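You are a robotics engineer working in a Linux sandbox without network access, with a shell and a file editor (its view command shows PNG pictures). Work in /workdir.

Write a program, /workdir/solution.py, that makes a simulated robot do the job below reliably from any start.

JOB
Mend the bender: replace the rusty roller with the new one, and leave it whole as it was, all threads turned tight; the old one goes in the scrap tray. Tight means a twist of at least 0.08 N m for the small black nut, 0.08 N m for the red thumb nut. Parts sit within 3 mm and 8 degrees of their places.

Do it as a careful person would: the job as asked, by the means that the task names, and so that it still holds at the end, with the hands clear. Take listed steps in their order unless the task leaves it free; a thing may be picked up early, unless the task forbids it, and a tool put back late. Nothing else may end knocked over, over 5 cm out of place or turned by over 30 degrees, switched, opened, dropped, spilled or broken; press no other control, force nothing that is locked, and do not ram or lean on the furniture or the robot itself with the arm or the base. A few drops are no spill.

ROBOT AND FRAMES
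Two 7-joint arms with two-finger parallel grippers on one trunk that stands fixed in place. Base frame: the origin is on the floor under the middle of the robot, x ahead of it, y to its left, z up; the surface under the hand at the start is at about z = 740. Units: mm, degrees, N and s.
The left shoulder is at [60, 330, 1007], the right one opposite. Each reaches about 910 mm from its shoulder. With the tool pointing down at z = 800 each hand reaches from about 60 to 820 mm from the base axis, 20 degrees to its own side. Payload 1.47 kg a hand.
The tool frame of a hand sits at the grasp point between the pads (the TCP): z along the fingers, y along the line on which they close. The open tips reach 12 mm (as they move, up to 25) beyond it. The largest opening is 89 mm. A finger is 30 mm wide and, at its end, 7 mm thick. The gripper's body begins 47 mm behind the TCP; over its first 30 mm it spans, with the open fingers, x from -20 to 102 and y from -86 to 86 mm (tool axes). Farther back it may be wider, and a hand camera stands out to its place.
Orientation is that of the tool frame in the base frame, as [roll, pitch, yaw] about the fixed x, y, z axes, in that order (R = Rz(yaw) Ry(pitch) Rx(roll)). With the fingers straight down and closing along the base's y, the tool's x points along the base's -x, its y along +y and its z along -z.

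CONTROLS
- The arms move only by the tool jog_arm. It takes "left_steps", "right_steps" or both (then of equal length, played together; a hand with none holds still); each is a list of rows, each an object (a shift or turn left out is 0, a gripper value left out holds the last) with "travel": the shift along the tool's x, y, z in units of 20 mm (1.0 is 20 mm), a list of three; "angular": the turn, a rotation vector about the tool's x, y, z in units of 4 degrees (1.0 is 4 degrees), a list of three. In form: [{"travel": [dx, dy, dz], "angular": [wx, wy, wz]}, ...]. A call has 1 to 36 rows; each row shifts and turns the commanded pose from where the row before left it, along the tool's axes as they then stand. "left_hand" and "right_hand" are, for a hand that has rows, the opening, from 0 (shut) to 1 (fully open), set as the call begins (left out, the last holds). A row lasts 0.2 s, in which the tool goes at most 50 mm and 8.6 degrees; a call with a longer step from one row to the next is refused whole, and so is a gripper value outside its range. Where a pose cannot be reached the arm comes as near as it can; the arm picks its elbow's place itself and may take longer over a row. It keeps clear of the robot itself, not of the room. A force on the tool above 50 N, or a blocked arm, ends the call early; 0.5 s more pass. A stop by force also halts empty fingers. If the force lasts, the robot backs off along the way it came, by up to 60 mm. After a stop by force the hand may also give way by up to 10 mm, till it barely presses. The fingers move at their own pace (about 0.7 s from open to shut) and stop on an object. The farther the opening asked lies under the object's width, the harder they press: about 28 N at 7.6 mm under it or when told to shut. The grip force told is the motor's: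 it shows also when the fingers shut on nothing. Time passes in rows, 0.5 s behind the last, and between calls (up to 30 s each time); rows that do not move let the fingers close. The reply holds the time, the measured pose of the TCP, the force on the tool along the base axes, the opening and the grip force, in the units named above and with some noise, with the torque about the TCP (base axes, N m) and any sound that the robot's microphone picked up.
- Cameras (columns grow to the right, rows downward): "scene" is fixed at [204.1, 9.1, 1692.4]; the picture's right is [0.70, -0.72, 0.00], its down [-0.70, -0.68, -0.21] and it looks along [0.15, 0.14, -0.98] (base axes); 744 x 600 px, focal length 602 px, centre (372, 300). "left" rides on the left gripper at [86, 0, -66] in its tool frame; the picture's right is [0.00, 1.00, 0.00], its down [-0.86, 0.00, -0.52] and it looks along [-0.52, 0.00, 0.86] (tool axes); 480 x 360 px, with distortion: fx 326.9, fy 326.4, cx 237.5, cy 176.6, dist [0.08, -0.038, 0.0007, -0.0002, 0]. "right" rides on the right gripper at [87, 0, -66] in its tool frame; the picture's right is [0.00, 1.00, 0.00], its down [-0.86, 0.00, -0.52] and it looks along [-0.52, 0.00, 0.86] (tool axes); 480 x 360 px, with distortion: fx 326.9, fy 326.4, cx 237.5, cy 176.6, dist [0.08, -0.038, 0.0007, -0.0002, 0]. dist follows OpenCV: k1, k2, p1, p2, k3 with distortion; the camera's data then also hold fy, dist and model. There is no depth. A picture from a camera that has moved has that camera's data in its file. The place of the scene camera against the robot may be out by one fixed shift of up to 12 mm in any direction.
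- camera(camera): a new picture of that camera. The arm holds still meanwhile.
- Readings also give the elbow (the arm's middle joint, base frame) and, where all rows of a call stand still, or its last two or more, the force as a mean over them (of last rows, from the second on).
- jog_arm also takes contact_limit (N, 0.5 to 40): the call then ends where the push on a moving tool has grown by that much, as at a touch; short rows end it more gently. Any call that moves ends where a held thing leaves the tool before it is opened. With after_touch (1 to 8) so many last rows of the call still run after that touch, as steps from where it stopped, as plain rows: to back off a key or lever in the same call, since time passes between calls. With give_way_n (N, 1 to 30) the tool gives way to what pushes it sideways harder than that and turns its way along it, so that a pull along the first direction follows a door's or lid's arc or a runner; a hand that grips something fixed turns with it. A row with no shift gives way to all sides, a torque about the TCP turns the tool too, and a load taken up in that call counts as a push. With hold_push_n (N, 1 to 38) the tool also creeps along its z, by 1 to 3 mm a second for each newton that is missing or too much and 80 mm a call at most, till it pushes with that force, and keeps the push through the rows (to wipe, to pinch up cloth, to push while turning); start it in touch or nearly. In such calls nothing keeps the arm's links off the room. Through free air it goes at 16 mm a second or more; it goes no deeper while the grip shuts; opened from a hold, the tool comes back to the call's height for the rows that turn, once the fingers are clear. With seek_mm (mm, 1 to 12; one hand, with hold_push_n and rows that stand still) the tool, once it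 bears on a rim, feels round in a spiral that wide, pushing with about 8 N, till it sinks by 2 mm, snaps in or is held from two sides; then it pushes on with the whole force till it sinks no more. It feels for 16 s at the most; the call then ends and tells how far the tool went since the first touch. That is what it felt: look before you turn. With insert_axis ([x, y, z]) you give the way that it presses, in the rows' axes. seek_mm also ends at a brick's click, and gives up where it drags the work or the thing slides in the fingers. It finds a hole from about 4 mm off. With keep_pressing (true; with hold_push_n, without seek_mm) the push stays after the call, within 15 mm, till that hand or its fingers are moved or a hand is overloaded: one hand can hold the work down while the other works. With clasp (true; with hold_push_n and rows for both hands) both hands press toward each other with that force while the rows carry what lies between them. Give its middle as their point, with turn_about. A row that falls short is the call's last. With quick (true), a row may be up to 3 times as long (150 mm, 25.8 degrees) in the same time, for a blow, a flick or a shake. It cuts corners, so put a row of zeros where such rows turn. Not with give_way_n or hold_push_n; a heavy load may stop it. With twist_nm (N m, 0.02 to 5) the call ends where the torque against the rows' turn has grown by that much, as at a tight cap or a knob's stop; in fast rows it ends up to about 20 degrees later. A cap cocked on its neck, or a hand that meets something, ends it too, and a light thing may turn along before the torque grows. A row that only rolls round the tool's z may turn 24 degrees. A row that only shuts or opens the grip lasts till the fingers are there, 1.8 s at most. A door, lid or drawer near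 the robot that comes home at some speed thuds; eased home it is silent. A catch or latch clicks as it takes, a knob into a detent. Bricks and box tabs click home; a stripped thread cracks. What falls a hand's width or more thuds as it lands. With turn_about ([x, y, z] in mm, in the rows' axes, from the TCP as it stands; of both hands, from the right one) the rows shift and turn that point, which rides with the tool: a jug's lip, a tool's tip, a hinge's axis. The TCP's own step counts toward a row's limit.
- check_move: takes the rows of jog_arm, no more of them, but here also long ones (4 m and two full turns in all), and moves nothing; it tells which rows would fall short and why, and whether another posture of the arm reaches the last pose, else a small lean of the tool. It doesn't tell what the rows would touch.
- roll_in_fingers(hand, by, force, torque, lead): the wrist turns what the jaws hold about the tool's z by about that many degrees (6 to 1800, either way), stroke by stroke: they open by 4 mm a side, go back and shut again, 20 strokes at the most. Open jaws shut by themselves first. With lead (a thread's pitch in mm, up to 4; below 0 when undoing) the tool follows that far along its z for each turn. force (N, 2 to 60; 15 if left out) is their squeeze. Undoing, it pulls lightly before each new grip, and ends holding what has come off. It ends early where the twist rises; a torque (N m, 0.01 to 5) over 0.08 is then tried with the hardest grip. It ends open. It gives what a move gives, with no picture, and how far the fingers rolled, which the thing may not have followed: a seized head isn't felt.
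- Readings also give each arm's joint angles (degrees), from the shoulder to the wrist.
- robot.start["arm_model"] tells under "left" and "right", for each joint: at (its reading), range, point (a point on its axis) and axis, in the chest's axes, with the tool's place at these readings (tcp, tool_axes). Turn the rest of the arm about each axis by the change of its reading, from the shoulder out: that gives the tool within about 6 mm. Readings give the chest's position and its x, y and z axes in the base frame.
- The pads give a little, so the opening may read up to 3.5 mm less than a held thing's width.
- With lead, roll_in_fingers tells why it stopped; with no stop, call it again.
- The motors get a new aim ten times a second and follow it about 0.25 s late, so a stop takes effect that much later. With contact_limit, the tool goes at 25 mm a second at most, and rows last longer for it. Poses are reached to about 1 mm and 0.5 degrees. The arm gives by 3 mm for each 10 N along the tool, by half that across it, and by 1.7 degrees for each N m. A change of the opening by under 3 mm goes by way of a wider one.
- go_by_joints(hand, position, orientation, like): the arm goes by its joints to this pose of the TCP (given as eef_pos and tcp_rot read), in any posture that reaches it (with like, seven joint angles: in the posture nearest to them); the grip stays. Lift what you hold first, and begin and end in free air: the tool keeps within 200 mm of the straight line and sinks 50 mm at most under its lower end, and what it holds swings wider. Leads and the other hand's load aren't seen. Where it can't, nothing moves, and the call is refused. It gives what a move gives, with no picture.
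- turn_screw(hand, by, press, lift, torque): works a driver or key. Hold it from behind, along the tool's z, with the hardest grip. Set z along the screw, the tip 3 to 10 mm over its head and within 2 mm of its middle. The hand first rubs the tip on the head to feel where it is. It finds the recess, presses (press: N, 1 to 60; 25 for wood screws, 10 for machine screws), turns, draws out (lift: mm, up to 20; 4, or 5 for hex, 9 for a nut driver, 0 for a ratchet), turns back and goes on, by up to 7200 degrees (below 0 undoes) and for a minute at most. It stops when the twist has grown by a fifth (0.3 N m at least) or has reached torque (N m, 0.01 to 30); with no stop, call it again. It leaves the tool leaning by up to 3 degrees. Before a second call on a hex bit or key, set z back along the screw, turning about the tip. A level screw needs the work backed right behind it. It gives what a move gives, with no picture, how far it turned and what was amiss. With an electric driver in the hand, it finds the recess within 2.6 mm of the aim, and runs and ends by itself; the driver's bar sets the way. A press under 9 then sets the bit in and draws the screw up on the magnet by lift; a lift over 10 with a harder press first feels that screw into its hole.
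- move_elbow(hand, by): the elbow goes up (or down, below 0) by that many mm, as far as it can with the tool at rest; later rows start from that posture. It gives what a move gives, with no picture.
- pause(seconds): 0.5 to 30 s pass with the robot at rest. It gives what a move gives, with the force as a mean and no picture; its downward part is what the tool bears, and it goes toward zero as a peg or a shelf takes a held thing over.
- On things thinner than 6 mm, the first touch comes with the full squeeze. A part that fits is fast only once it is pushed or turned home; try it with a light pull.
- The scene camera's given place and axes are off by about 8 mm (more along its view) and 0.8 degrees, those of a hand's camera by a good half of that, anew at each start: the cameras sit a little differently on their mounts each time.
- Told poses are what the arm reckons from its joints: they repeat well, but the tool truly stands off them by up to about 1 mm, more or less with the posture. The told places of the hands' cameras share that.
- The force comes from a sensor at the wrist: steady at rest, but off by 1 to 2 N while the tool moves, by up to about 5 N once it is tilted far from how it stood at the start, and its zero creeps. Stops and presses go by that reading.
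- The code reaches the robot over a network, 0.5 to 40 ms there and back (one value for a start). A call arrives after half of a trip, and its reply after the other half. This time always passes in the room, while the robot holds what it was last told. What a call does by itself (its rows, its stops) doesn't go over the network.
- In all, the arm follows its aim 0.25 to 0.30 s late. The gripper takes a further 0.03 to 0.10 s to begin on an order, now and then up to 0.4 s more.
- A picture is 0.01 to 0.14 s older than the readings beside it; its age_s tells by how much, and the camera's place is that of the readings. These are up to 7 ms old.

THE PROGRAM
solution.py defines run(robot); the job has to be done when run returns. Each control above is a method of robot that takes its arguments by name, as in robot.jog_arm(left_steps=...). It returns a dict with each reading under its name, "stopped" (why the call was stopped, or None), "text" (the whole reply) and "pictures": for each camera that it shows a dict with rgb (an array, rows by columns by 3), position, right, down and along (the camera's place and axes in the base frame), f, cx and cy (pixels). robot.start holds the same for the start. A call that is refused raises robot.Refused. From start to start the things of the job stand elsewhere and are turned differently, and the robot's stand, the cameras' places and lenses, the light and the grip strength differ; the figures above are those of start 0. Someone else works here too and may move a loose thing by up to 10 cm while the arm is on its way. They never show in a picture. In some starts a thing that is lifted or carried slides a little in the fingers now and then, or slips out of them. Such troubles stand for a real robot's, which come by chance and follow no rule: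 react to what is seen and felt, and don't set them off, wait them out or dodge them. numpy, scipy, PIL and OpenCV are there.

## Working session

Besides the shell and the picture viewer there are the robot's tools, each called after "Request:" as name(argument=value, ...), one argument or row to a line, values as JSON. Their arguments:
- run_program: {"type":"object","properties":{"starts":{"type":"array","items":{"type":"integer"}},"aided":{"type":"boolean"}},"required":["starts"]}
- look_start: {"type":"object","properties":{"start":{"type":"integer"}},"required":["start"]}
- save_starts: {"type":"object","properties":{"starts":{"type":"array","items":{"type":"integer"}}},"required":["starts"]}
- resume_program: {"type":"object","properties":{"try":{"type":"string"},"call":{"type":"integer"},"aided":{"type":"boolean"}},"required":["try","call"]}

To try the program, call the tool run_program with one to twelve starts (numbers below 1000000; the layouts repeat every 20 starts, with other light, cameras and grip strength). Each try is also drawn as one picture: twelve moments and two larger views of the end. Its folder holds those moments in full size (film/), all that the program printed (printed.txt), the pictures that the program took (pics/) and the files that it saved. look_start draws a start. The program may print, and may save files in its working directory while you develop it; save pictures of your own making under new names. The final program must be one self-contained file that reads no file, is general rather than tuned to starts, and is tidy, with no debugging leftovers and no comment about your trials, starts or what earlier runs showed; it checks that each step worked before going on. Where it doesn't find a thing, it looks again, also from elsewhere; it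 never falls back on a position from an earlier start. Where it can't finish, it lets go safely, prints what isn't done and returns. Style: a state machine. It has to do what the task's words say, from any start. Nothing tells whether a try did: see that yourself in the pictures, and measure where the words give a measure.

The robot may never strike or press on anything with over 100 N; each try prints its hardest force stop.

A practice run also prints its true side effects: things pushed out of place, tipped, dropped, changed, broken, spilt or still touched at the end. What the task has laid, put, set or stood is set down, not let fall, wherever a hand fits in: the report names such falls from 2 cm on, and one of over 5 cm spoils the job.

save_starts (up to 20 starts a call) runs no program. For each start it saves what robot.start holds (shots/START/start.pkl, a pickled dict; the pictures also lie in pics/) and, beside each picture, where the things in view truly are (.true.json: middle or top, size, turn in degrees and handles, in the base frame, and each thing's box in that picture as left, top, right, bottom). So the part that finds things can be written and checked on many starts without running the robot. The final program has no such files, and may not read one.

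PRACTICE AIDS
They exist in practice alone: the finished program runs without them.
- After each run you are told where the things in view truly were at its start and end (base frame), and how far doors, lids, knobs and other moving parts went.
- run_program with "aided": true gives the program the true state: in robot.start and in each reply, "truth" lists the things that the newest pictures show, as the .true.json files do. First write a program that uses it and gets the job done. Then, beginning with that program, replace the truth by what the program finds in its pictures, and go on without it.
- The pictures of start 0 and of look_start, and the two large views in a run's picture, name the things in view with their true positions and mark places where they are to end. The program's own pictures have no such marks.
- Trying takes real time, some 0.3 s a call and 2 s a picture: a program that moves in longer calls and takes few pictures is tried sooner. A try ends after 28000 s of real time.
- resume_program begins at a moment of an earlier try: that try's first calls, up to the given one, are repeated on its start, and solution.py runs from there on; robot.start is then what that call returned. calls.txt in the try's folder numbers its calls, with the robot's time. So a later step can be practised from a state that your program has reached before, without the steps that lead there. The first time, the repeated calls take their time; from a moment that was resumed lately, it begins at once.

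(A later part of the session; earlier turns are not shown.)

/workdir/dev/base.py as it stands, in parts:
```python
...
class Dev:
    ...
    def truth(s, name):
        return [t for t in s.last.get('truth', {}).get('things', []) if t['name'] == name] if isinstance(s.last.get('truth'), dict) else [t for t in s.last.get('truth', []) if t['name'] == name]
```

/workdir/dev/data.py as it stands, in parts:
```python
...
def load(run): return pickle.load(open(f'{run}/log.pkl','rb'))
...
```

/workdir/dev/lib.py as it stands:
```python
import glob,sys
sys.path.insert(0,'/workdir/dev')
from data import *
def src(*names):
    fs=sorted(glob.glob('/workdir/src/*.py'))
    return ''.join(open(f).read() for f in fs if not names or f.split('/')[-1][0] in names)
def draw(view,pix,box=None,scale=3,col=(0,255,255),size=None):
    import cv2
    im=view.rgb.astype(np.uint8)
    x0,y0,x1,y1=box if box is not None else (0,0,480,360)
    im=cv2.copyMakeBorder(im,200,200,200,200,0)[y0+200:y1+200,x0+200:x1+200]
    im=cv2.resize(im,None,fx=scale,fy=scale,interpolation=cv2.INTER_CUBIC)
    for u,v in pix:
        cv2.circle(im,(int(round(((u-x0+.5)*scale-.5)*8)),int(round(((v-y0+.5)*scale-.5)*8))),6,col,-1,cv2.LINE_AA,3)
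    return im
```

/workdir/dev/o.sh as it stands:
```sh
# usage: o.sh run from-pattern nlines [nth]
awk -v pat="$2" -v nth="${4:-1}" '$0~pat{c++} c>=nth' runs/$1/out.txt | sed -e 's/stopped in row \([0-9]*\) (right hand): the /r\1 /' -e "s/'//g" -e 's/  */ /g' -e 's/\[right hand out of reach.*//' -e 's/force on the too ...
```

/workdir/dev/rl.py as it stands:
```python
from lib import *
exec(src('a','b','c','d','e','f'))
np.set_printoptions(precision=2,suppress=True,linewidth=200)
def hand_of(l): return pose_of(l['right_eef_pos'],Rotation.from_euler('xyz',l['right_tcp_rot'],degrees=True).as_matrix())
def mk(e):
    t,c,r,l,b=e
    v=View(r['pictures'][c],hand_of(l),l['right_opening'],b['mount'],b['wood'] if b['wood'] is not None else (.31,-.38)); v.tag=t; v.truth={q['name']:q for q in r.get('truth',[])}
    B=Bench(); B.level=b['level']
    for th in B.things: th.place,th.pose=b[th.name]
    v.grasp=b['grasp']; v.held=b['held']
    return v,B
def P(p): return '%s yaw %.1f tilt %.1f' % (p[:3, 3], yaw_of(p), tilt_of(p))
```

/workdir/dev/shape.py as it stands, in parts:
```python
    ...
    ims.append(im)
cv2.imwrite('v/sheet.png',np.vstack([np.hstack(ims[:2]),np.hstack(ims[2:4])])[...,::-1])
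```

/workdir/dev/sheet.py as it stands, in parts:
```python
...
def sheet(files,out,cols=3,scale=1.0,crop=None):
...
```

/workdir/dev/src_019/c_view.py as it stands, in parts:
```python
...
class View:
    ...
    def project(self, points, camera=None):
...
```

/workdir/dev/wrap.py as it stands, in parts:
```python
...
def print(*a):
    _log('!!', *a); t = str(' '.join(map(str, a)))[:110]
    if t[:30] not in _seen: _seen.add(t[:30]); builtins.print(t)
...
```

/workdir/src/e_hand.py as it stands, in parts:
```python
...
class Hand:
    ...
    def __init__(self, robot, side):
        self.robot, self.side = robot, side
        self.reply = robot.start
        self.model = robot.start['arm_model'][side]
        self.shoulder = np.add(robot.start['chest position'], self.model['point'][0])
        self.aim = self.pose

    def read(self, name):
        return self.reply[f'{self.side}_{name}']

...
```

```bash
cd /workdir && cat > dev/drops.py <<'EOF'
# outcome of every injected drop and the states that followed
import sys,re,glob
for run in sorted(glob.glob('/workdir/runs/'+sys.argv[1])):
    L=open(run+'/out.txt',errors='replace').read().split('\n'); print('==',run.split('/')[-1],L[-2])
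    for i,l in enumerate(L):
        if 'INJECT' in l:
            name=' '.join(l.split()[2:-1]); j=next((k for k in range(i,len(L)) if L[k].startswith('STATE take') or L[k].startswith('END')),len(L))
            t=[x for x in L[i:j] if 'TRUTH '+name in x]
            print('  ',name,l.split()[-1],re.sub(r'\.0\b','',t[-1].split(name)[1]) if t else '?','| searches',sum(x.startswith('STATE search') for x in L[i:j]),'pics',sum(' pic ' in x for x in L[i:j]))
EOF
python3 dev/drops.py '022_*'; grep -a "TRUTH red\|STATE\|!!" runs/022_start0/out.txt | cut -c1-100 | awk '/STATE put_on red/{c++} c>=1' | head -30; grep -a "TRUTH red" runs/022_start12/out.txt | cut -c1-100 | tail -22 | awk 'NR%3==0'
```

```text
== 022_start0 END cpu 27 setbacks 11
   red thumb nut put_aside  [449, 63, 766] 49 tilt 0 [760, 773] | searches 1 pics 3
   red thumb nut put_aside  [501, 64, 746] 77 tilt 180 [740, 753] | searches 1 pics 3
   white spacer put_aside  [403, 70, 802] 41 tilt 4 [796, 808] | searches 1 pics 1
   new roller put_on  [376, -76, 758] -132 tilt 0 [740, 776] | searches 1 pics 3
== 022_start12 END cpu 23 setbacks 4
   red thumb nut put_aside  [429, 18, 746] 6 tilt 0 [740, 753] | searches 1 pics 3
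   white spacer lift  [353, 20, 802] 92 tilt 4 [796, 808] | searches 1 pics 1
   crank put_on  [474, 63, 760] -3 tilt 0 [740, 781] | searches 1 pics 3
   red thumb nut put_on  [475, 18, 746] 171 tilt 0 [740, 753] | searches 1 pics 3
== 022_start13 END cpu 50 setbacks 4
   red thumb nut put_aside  [514, 56, 746] 2 tilt 0 [740, 753] | searches 1 pics 3
   white spacer put_aside  [477, 89, 745] 66 tilt 0 [740, 750] | searches 1 pics 3
   crank lift  [402, 31, 802] -93 tilt 22 [765, 840] | searches 1 pics 3
   rusty roller scrap  [403, 70, 778] -80 tilt 0 [760, 796] | searches 1 pics 1
== 022_start15 END cpu 201 setbacks 20
   crank put_aside  [551, -17, 802] -89 tilt 30 [760, 843] | searches 1 pics 3
   crank put_aside  [474, -86, 751] -100 tilt 98 [736, 767] | searches 1 pics 17
   rusty roller scrap  [553, 20, 778] -87 tilt 0 [760, 796] | searches 1 pics 1
   rusty roller scrap  [578, 200, 758] -114 tilt 0 [740, 776] | searches 1 pics 3
== 022_start18 END cpu 126 setbacks 20
   white spacer put_aside  [429, 62, 745] 161 tilt 180 [740, 750] | searches 1 pics 3
== 022_start19 END cpu 119 setbacks 20
   red thumb nut put_aside  [436, -28, 746] 148 tilt 180 [740, 753] | searches 1 pics 3
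   white spacer put_aside  [387, 13, 765] -145 tilt 180 [760, 770] | searches 1 pics 3
== 022_start4 END cpu 49 setbacks 20
   white spacer put_aside  [550, 62, 745] -144 tilt 0 [740, 750] | searches 1 pics 3
   rusty roller scrap  [362, 188, 775] 176 tilt 120 [749, 800] | searches 1 pics 12
== 022_start7 END cpu 52 setbacks 4
   red thumb nut put_aside  [459, 17, 746] -5 tilt 0 [740, 753] | searches 1 pics 4
   rusty roller scrap  [306, 39, 778] -90 tilt 0 [760, 796] | searches 1 pics 6
   white spacer put_on  [361, 104, 765] 74 tilt 0 [760, 770] | searches 1 pics 10
   white spacer put_aside  [363, 140, 745] 73 tilt 0 [740, 750] | searches 1 pics 3
STATE put_on red thumb nut cpu 20
      TRUTH red thumb nut [500.0, 64.0, 825.0] 77.0 tilt 180 [818.0, 831.0]
      TRUTH red thumb nut [403.0, 69.0, 839.0] 77.0 tilt 180 [832.0, 846.0]
      TRUTH red thumb nut [403.0, 69.0, 828.0] 77.0 tilt 180 [822.0, 835.0]
      TRUTH red thumb nut [403.0, 70.0, 819.0] 77.0 tilt 180 [812.0, 825.0]
STATE start_thread red thumb nut cpu 20
      TRUTH red thumb nut [403.0, 70.0, 813.0] -83.0 tilt 180 [806.0, 820.0]
      TRUTH red thumb nut [403.0, 70.0, 813.0] -85.0 tilt 176 [806.0, 821.0]
      TRUTH red thumb nut [403.0, 70.0, 814.0] -85.0 tilt 179 [807.0, 821.0]
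      TRUTH red thumb nut [403.0, 70.0, 813.0] 35.0 tilt 179 [806.0, 820.0]
      TRUTH red thumb nut [403.0, 70.0, 813.0] 32.0 tilt 176 [805.0, 821.0]
      TRUTH red thumb nut [403.0, 70.0, 814.0] 33.0 tilt 179 [807.0, 821.0]
      TRUTH red thumb nut [403.0, 70.0, 813.0] 153.0 tilt 178 [806.0, 820.0]
      TRUTH red thumb nut [403.0, 70.0, 813.0] -87.0 tilt 179 [806.0, 820.0]
      TRUTH red thumb nut [403.0, 70.0, 813.0] -89.0 tilt 176 [806.0, 821.0]
      TRUTH red thumb nut [403.0, 70.0, 814.0] -90.0 tilt 179 [807.0, 821.0]
!! start_thread: the thumb nut does not take to its thread
STATE recover red thumb nut cpu 20
      TRUTH red thumb nut [403.0, 70.0, 838.0] -90.0 tilt 179 [831.0, 845.0]
STATE put_aside red thumb nut cpu 20
      TRUTH red thumb nut [403.0, 70.0, 844.0] -90.0 tilt 179 [837.0, 851.0]
      TRUTH red thumb nut [507.0, 69.0, 845.0] -79.0 tilt 179 [838.0, 852.0]
      TRUTH red thumb nut [507.0, 67.0, 781.0] -79.0 tilt 179 [774.0, 788.0]
      TRUTH red thumb nut [508.0, 68.0, 750.0] -79.0 tilt 179 [743.0, 757.0]
      TRUTH red thumb nut [508.0, 66.0, 746.0] -79.0 tilt 180 [740.0, 753.0]
STATE take red thumb nut cpu 21
STATE lift red thumb nut cpu 21
      TRUTH red thumb nut [508.0, 66.0, 759.0] -79.0 tilt 180 [752.0, 765.0]
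STATE put_on red thumb nut cpu 21
      TRUTH red thumb nut [508.0, 66.0, 825.0] -79.0 tilt 180 [819.0, 832.0]
      TRUTH red thumb nut [353.0, 20.0, 837.0] 20.0 tilt 1 [830.0, 843.0]
      TRUTH red thumb nut [429.0, 18.0, 759.0] 6.0 tilt 0 [752.0, 765.0]
      TRUTH red thumb nut [460.0, 20.0, 776.0] -174.0 tilt 0 [770.0, 783.0]
      TRUTH red thumb nut [460.0, 21.0, 825.0] -174.0 tilt 0 [819.0, 832.0]
      TRUTH red thumb nut [475.0, 17.0, 758.0] 171.0 tilt 0 [752.0, 765.0]
      TRUTH red thumb nut [353.0, 21.0, 828.0] 171.0 tilt 0 [821.0, 834.0]
      TRUTH red thumb nut [353.0, 20.0, 816.0] -43.0 tilt 0 [809.0, 822.0]
```

```bash
cd /workdir && sh dev/o.sh 022_start18 'INJECT white' 75 | grep -v "sightings\|check" | cut -c1-140 | sed -n 6,70p; echo; sh dev/o.sh 022_start4 'fell short' 14 | cut -c1-150; grep -a -B3 "no close view" runs/022_start4/out.txt | cut -c1-330|head -5
```

```text
 #86 jog_ 1 t287 [388.3 31.7 854.2 -89.7 0.2 -0.1] F [-0.5, 0.1, -0.1] Mz 0.0 op 0.0 J7 -34.9 {right_hand: 0.0} 
!! put_aside: the held thing left the tool
STATE recover white spacer cpu 12
 #87 jog_ 1 t288 [388.2 31.7 854.2 -89.7 0.2 -0.1] F [-0.8, 0.3, 0.0] Mz 0.0 op 36.0 J7 -34.9 {right_hand: 0.4} 
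 #88 jog_ 2 t289 [388.2 31.8 860. -89.7 0.2 -0.1] F [-0.1, 0.1, -0.1] Mz -0.01 op 36.0 J7 -35.3 {contact_limit: 10} 
 #89 jog_ 11 t292 [ 387.4 31.8 1073.7 -89.7 0.2 -0.1] F [-0.1, -0.2, -0.3] Mz -0.01 op 36.0 J7 -41.4 
 #90 go_b 0 t293 [ 369.3 -18.2 1111.6 -115.4 -1.5 0.4] F [-0.1, 0.4, -0.5] Mz -0.01 op 36.0 J7 -19.9 
STATE search white spacer cpu 12
 #92 jog_ 1 t295 [ 369.4 -18.4 1111.6 -115.2 -1.6 0.4] F [0.1, 0.3, -0.2] Mz 0.0 op 88.8 J7 -20.1 {right_hand: 1.0} 
 #94 jog_ 14 t298 [341.7 15.1 896.1 -30. 0.2 -0.2] F [-0.2, 0.4, 0.1] Mz 0.0 op 88.8 J7 -98.9 
 #95 pic 19
 look_at_post [352.84 19.17 739.9 ] yaw 0.2 tilt 0.0
 seen_on_post white spacer [352.87 19.25 796.4 ] yaw -89.7 tilt 0.0 q 0.23
 #97 jog_ 19 t303 [ 363.9 25. 906.4 -150. -0. -0.1] F [0.0, 0.1, -0.5] Mz -0.01 op 88.8 J7 19.9 
 #98 pic 20
 #100 jog_ 14 t306 [346.4 29.3 906.8 -60. -0.1 -0.1] F [0.4, -0.1, 0.1] Mz -0.01 op 88.8 J7 -67.9 
 #101 pic 21
 settle white spacer [363.08 26.4 804.6 ] yaw -89.7 tilt 0.0 q 0.26
 settle white spacer [347.09 29.32 804.6 ] yaw -89.7 tilt 0.0 q 0.38
STATE take white spacer cpu 18
 #104 jog_ 7 t314 [354.5 22.3 856.9 -89.9 0.1 -0.2] F [-0.1, 0.2, -0.5] Mz 0.0 op 36.0 J7 -38.3 {right_hand: 0.4} 
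 #105 pic 22
 look_at_post [352.29 19.13 739.9 ] yaw 0.1 tilt 0.0
 seen_on_post white spacer [352.34 19.17 785.96] yaw -89.1 tilt 0.0 q 0.28
 #106 jog_ 1 t315 [353.8 21.6 851.7 -89.9 0.1 -0.3] F [-0.3, 0.0, -0.2] Mz -0.01 op 36.0 J7 -38.2 
 #107 jog_ 10 t318 [354.2 21.8 814.1 -89.9 0.2 -0.3] F [0.1, -0.2, -0.3] Mz -0.01 op 36.0 J7 -38.0 {contact_limit: 5} 
 #108 jog_ 1 t318 [353. 21.9 814. -89.8 0.3 -0.3] F [-2.8, 0.1, 0.9] Mz -0.01 op 25.9 J7 -38.1 {right_hand: 0.0} 
 #109 jog_ 1 t319 [354.6 21.9 813.9 -89.8 0. 0.1] F [0.1, 0.3, -0.4] Mz 0.0 op 35.5 J7 -38.2 {right_hand: 0.4} 
!! take: the fingers did not get round the white spacer
STATE recover white spacer cpu 18
 #110 jog_ 12 t322 [354.4 22.3 860.9 -89.8 0. 0.1] F [-0.1, 0.1, -0.1] Mz 0.0 op 35.5 J7 -39.1 {contact_limit: 10} 
 #111 jog_ 11 t325 [ 354.6 22. 1075.4 -89.8 0. 0.1] F [0.0, 0.1, 0.1] Mz 0.0 op 35.5 J7 -40.7 
 #112 go_b 0 t326 [ 369. -18.6 1111.8 -115.2 -1.5 0.4] F [0.0, 0.1, 0.0] Mz -0.01 op 35.5 J7 -19.7 
STATE search white spacer cpu 18
 #114 jog_ 1 t328 [ 369.1 -18.3 1111.6 -115.1 -1.5 0.4] F [0.1, 0.3, -0.1] Mz 0.0 op 88.8 J7 -19.8 {right_hand: 1.0} 
 #116 jog_ 14 t331 [342.2 15.1 896.1 -30. 0.1 -0. ] F [0.1, 0.1, -0.6] Mz -0.01 op 88.8 J7 -99.2 
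 #117 pic 23
 look_at_post [353.28 19.2 739.9 ] yaw 0.3 tilt 0.0
 seen_on_post white spacer [353.09 18.99 796.27] yaw -89.1 tilt 0.0 q 0.22
 #119 jog_ 19 t336 [ 364.1 24.9 906.6 -150. 0.1 -0.1] F [0.0, -0.1, -0.3] Mz -0.01 op 88.8 J7 19.8 
 #120 pic 24
 #122 jog_ 14 t339 [347.4 29.7 907. -60. 0. 0. ] F [0.1, 0.5, -0.1] Mz -0.01 op 88.8 J7 -68.2 
 #123 pic 25
 settle white spacer [363.71 26.43 804.6 ] yaw -89.1 tilt 0.0 q 0.29
 settle white spacer [347.68 29.46 804.6 ] yaw -89.1 tilt 0.0 q 0.41
STATE take white spacer cpu 23
 #126 jog_ 4 t347 [355.1 22.2 857.1 -60.1 0.2 -0.1] F [0.0, -0.1, -0.3] Mz 0.0 op 35.5 J7 -68.4 {right_hand: 0.4} 
 #127 pic 26
 look_at_post [352.99 18.99 739.9 ] yaw 0.1 tilt 0.0
 seen_on_post white spacer [353.1 19.17 785.99] yaw -88.5 tilt 0.0 q 0.40
 #129 jog_ 3 t348 [353.5 19. 866.8 -60.1 0.2 -0.1] F [-0.2, 0.0, -0.3] Mz -0.01 op 35.5 J7 -68.9 {right_hand: 0.4} 
 #130 pic 27
 look_at_post [352.96 19.27 739.9 ] yaw 0.1 tilt 0.0
 seen_on_post white spacer [352.93 19.22 796.6 ] yaw -88.5 tilt 0.0 q 0.27
 #131 jog_ 1 t349 [352.8 18.6 862.4 -60.1 0.2 -0.1] F [-0.1, 0.2, -0.6] Mz 0.0 op 35.5 J7 -68.8 
 #132 jog_ 10 t351 [352.9 18.9 823.8 -60. 0.2 -0.1] F [0.0, 0.2, 0.4] Mz 0.0 op 35.5 J7 -67.7 {contact_limit: 5} 
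 #133 jog_ 1 t352 [352.9 18.9 823.8 -60. 0.2 -0.1] F [0.1, 0.1, 0.4] Mz 0.0 op 7.9 J7 -67.7 {right_hand: 0.0} 
 #134 jog_ 1 t354 [353. 18.9 823.8 -60. 0.2 -0.1] F [0.1, 0.2, 0.0] Mz -0.01 op 35.5 J7 -67.7 {right_hand: 0.4} 
!! take: the fingers did not get round the white spacer
STATE recover white spacer cpu 24
 #135 jog_ 9 t356 [352.8 19.2 860.1 -60. 0.2 -0.1] F [-0.1, -0.3, -0.1] Mz 0.0 op 35.5 J7 -68.7 {contact_limit: 10} 
 #136 jog_ 11 t358 [ 352.5 19.1 1074.6 -60. -0. -0.1] F [-0.4, 0.3, -0.5] Mz -0.01 op 35.5 J7 -70.8 
 #137 go_b 0 t360 [ 369.3 -18.8 1111.9 -115.1 -1.7 0.6] F [0.1, 0.1, -0.1] Mz -0.01 op 35.5 J7 -20.4 
STATE search white spacer cpu 24
 #139 jog_ 1 t362 [ 369.3 -18.6 1111.6 -115. -1.7 0.5] F [-0.5, 0.4, 0.2] Mz -0.01 op 88.8 J7 -20.5 {right_hand: 1.0} 

!! no close view from one side: the arm fell short
 settle rusty roller [225.83 373.21 740. ] yaw -24.6 tilt 0.0 q 0.02
 #187 jog_ 8 t436 [ 209. 312.3 923.3 -103.3 0.2 40.5] F [0.1, -0.3, 0.0] Mz 0.0 op 88.8 J7 -5.8 
!! search: the arm fell short
STATE recover rusty roller cpu 49
 #188 jog_ 8 t437 [ 209. 312.3 923.4 -103.3 0.2 40.5] F [0.2, -0.5, 0.1] Mz 0.02 op 88.8 J7 -5.8 
!! recover: the arm fell short
STATE recover rusty roller cpu 49
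 #189 jog_ 8 t438 [ 209. 312.3 923.4 -103.3 0.2 40.5] F [0.1, -0.4, 0.1] Mz 0.01 op 88.8 J7 -5.8 
!! recover: the arm fell short
STATE recover rusty roller cpu 49
 #190 jog_ 8 t439 [ 209. 312.3 923.4 -103.3 0.2 40.5] F [0.1, -0.2, 0.0] Mz 0.0 op 88.8 J7 -5.8 
!! recover: the arm fell short
STATE recover rusty roller cpu 49
   #184 jog_ 11 t434 [ 209.8  312.5  828.5 -103.3    0.2   40.5] F [0.1, -0.5, 0.2] Mz 0.02 op 88.8 J7 -7.5   
   #185 pic 39
   #186 jog_ 13 t436 [ 209.   312.2  923.6 -103.2    0.2   40.4] F [0.3, -0.3, 0.0] Mz 0.02 op 88.8 J7 -5.7   ['right hand out of reach, approached as far as the arm can: row 6 (row 6: the arm would meet the other arm; short by 19.0 mm and 0.0 degrees)']
!! no close view from one side: the arm fell short
```

```bash
cd /workdir && cat > dev/crop.py <<'EOF'
# crop.py name run:idx ... : crops round a thing's true place
from rl import *
import sys
ims=[]; C={}
for a in sys.argv[2:]:
    run,idx=a.split(':'); L=C.setdefault(run,load('runs/'+run))
    if idx.startswith('t'):
        want=int(idx[1:]); c=[(np.linalg.norm(np.subtract(e[2]['pictures']['right']['position'],q['centre'])),i) for i,e in enumerate(L) if e[1]=='right' and e[4]['held'] is None for q in e[2].get('truth',[]) if q['name']==sys.argv[1] and abs(q['tilt']-want)<12 and q['centre'][2]<780]
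        idx=[i for d,i in sorted(c)][:2]
    else: idx=[int(idx)]
    for i in idx:
        v,B=mk(L[i]); u=v.project(np.array(v.truth[sys.argv[1]]['centre'],float)); r=70 if 'nut' in sys.argv[1] else 130
        ims.append(cv2.resize(cv2.getRectSubPix(v.rgb,(r*2,r*2),tuple(map(float,u))),(360,360),interpolation=cv2.INTER_CUBIC).clip(0,255).astype(np.uint8)); print(run,i)
while len(ims)%4: ims.append(ims[0]*0)
cv2.imwrite('v/sheet.png',np.vstack([np.hstack(ims[k:k+4]) for k in range(0,len(ims),4)])[...,::-1])
EOF
python3 dev/crop.py 'red thumb nut' 022_start0:t180 022_start0:t0 022_start19:t180 020_start12:t90
```

```text
022_start0 47
022_start0 33
022_start0 18
022_start0 17
022_start19 68
022_start19 16
020_start12 33
020_start12 32
```

View /workdir/v/sheet.png

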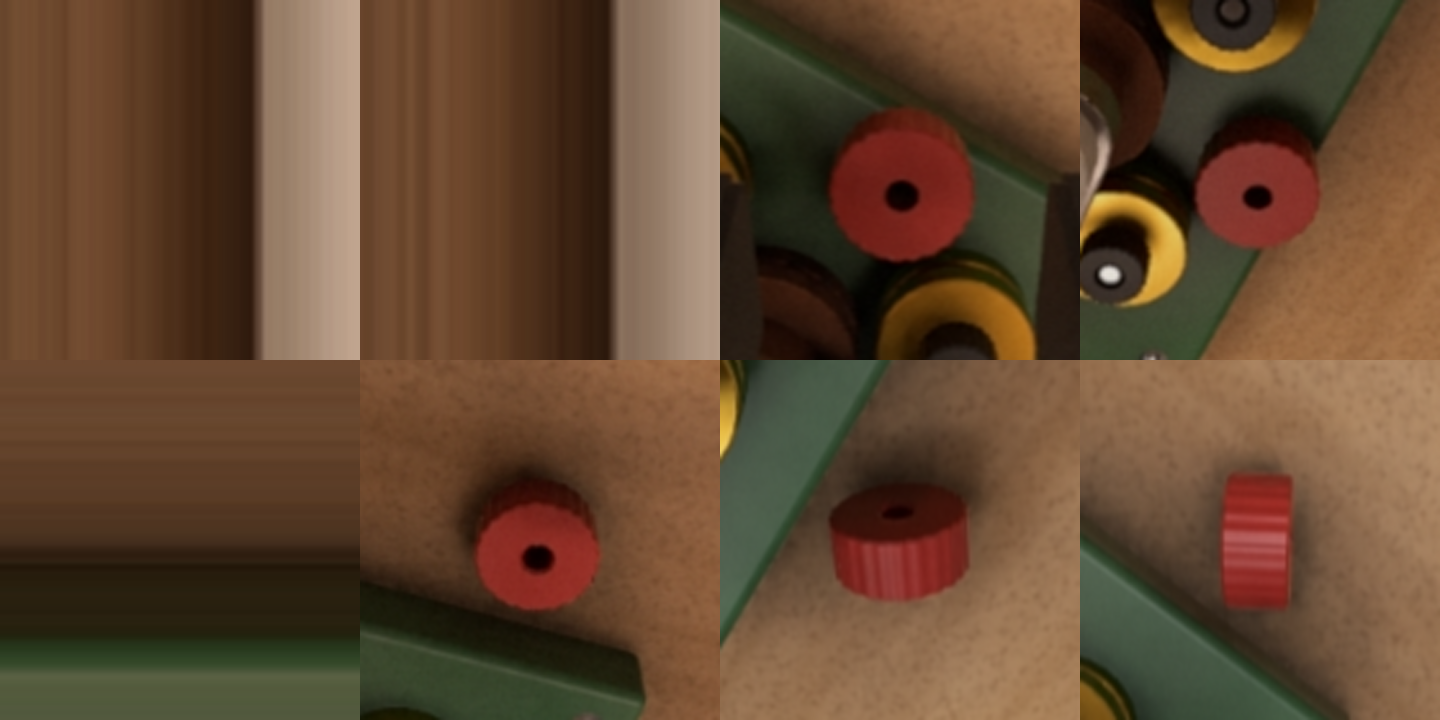

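```bash
cd /workdir; wc -l src/*; cat src/a_head.py src/b_shapes.py
```

```text
   78 src/a_head.py
  143 src/b_shapes.py
  133 src/c_view.py
  226 src/d_fit.py
  184 src/e_hand.py
  136 src/f_bench.py
  688 src/g_job.py
 1588 total
"""Mend the fret wire bender: swap the rusty roller for the new one and build it up again.

The right arm does the work and its hand camera does the looking; the left arm is parked.
Lengths are in mm, angles in degrees, poses are 4 x 4 matrices in the base frame.
"""
import itertools
import math
from dataclasses import dataclass

import cv2
import numpy as np
from scipy import ndimage
from scipy.spatial.transform import Rotation


# ---------------------------------------------------------------- geometry

def turn(axis, angle):
    return Rotation.from_euler(axis, angle, degrees=True).as_matrix()


def pose_of(place, rotation=np.eye(3)):
    pose = np.eye(4)
    pose[:3, :3], pose[:3, 3] = rotation, place
    return pose


def upright(x, y, z, yaw=0.0):
    return pose_of([x, y, z], turn('z', yaw))


def carry(pose, points):
    return np.asarray(points, float) @ pose[:3, :3].T + pose[:3, 3]


def nudged(pose, step):
    """The pose shifted by step[:3] and turned by step[3:], both in its own axes."""
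    return pose @ pose_of(step[:3], Rotation.from_rotvec(step[3:], degrees=True).as_matrix())


def shifted(pose, shift):
    return pose_of(pose[:3, 3] + shift, pose[:3, :3])


def raised(pose, rise):
    return shifted(pose, [0, 0, rise])


def yaw_of(pose):
    return math.degrees(math.atan2(pose[1, 0], pose[0, 0]))


def tilt_of(pose):
    return math.degrees(math.acos(np.clip(pose[2, 2], -1, 1)))


def wrap(angle, period=360.0):
    return (angle + period / 2) % period - period / 2


def heading(angle):
    return np.array([math.cos(math.radians(angle)), math.sin(math.radians(angle)), 0.0])


def hand_axes(yaw, lean=0.0):
    """Fingers down; at yaw 0 the camera is on the robot's side, and lean tips them towards it."""
    return turn('z', yaw) @ np.diag([-1.0, 1.0, -1.0]) @ turn('y', lean)


def unlikeness(a, b):
    """How far two poses are apart, a degree counting about as much as a millimetre."""
    return np.abs(a - b)[:3].max(0) @ [30, 30, 30, 1]


def gap(a, b):
    """Level distance between two points."""
    return math.hypot(a[0] - b[0], a[1] - b[1])


# ---------------------------------------------------------------- shapes

ASKEW = 9.0             # least tilt of a part that does not count as upright


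class Block:
    """An upright prism with rounded corners, open at the top if it has a wall.

    A hole only adds its rims to a shape's edges.
    """

    def __init__(self, half_x, half_y, corner, low, high, x=0.0, y=0.0, hole=False, wall=0.0):
        self.core = np.array([half_x - corner, half_y - corner])
        self.middle, self.corner = np.array([x, y], float), corner
        self.low, self.high, self.hole, self.wall = low, high, hole, wall
        spacing = float(np.clip((half_x + half_y) / 12, 1.0, 4.0))
        count = max(2, round(math.pi / 2 * corner / spacing))
        points, normals = [], []
        for side, sign in enumerate([(1, 1), (-1, 1), (-1, -1), (1, -1)]):
            outward, along = heading(90 * side)[:2], heading(90 * side + 90)[:2]
            half = self.core[(side + 1) % 2]
            for at in np.linspace(-half, half, round(2 * half / spacing) + 2)[1:-1]:
                points.append(outward * (self.core[side % 2] + corner) + along * at)
                normals.append(outward)
            for angle in 90 * (side + (np.arange(count) + 0.5) / count):
                points.append(self.core * sign + corner * heading(angle)[:2])
                normals.append(heading(angle)[:2])
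        self.outline, self.normals = np.array(points) + self.middle, np.array(normals)
        self.levels = np.linspace(low, high, max(1, round((high - low) / spacing)) + 2)[1:-1]

    def beside(self, points):
        """Signed distance of points from the block's outline, as seen from above."""
        q = np.abs(points[..., :2] - self.middle) - self.core
        return np.linalg.norm(np.maximum(q, 0), axis=-1) + np.minimum(q.max(-1), 0) - self.corner

    def distance(self, points):
        """Signed distance of points from the block's skin."""
        side, below = self.beside(points), self.low - points[..., 2]
        solid = np.maximum(side, np.maximum(below, points[..., 2] - self.high))
        return np.maximum(solid, np.minimum(-side, -below) - self.wall) if self.wall else solid

    def lifted(self, rise):
        return Block(*(self.core + self.corner), self.corner, self.low + rise, self.high + rise, *self.middle, self.hole)

    def edges(self, eye):
        """Points on the rims and on the two contour lines seen from eye, with their tangents."""
        tangents = np.c_[-self.normals[:, 1], self.normals[:, 0], np.zeros(len(self.normals))]
        points = [np.c_[self.outline, np.full(len(self.outline), z)] for z in {self.low, self.high}]
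        ways = [tangents] * len(points)
        facing = ((eye[:2] - self.outline) * self.normals).sum(1)
        for i in np.flatnonzero(facing * np.roll(facing, -1) < 0) if not self.hole else []:
            j = (i + 1) % len(facing)
            share = facing[i] / (facing[i] - facing[j])
            at = self.outline[i] * (1 - share) + self.outline[j] * share
            points.append(np.c_[np.tile(at, (len(self.levels), 1)), self.levels])
            ways.append(np.tile([0.0, 0.0, 1.0], (len(self.levels), 1)))
        return np.vstack(points), np.vstack(ways)


def disc(radius, low, high, x=0.0, y=0.0, hole=False):
    return Block(radius, radius, radius, low, high, x, y, hole)


@dataclass(eq=False)
class Thing:
    """A thing of the job. Its own axes have their origin in its foot, on the axis of its hole."""
    name: str
    colour: str
    blocks: list
    period: float = 0.0        # it looks the same after a turn by this much; 0 if it is round
    width: float = 0.0         # between the pads
    hold: tuple = (0.0, 0.0)   # where the fingertips go: along its x, and over its foot
    seat: float = 0.0          # height of its foot over the table when it is home on the post
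    place: str = 'lost'        # post, hand, loose, tray or lost
    pose: np.ndarray = None

    @property
    def body(self):
        return self.blocks, self.pose

    @property
    def is_askew(self):
        return tilt_of(self.pose) > ASKEW

    @property
    def height(self):
        return max(block.high for block in self.blocks)

    @property
    def skin(self):
        """Points on its rims, in its own axes."""
        return np.vstack([np.c_[block.outline[::3], np.full(len(block.outline[::3]), z)]
                          for block in self.blocks if not block.hole for z in (block.low, block.high)])

    @property
    def middle(self):
        """The middle of its lowest block, in its own axes."""
        return np.r_[self.blocks[0].middle, self.blocks[0].high / 2]


PLATE_TOP = 20.0
POST_TOP = 79.0
THREAD_START, PITCH = 73.2, 1.0
TRAY_FLOOR = 4.0
GUIDES = [(22.95, -32.95), (22.95, 32.95)]
GUIDE_NUT_FOOT, GUIDE_NUT_TOP = 34.5, 43.3


def make_bender():
    blocks = [Block(52.6, 83.5, 3, 0, PLATE_TOP, 3.5)]
    for x, y in GUIDES:
        blocks += [disc(15.7, 20.3, 33.9, x, y), disc(7.6, GUIDE_NUT_FOOT, GUIDE_NUT_TOP, x, y),
                   disc(2.2, 42.8, 42.8, x, y, hole=True)]
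    blocks += [disc(3.9, PLATE_TOP, 66), disc(2.7, 66, POST_TOP)]
    return Thing('bender', 'green', blocks, period=360)


def make_tray():
    return Thing('scrap tray', 'yellow', [Block(55, 55, 8, 0, 28, wall=3.5)], period=90)


def make_roller(name, colour):
    blocks = [disc(19.55, 0, 13.8), disc(11.85, 13.8, 26.2), Block(6.9, 6.9, 0.3, 26.2, 35.6),
              disc(4.15, 0, 35.6, hole=True)]
    return Thing(name, colour, blocks, period=90, width=14.0, hold=(0, 28.0), seat=20.0)


def make_crank():
    blocks = [Block(48.3, 12.7, 12.6, 0, 10, 34.7), disc(8.8, 10, 38, 69.7),
              Block(7.45, 7.45, 0.3, 0, 10, hole=True)]
    return Thing('crank', 'pale', blocks, period=360, width=25.8, hold=(20, 2.0), seat=46.3)


def make_spacer():
    blocks = [disc(10.7, 0.4, 9.6), disc(4.25, 0.4, 9.6, hole=True)]
    return Thing('white spacer', 'pale', blocks, width=21.5, hold=(0, 2.5), seat=56.7)


def make_nut():
    blocks = [disc(13.4, 0, 12.8), disc(3.2, 0, 12.8, hole=True)]
    return Thing('red thumb nut', 'red', blocks, width=27.3, hold=(0, 2.5), seat=67.1)
```

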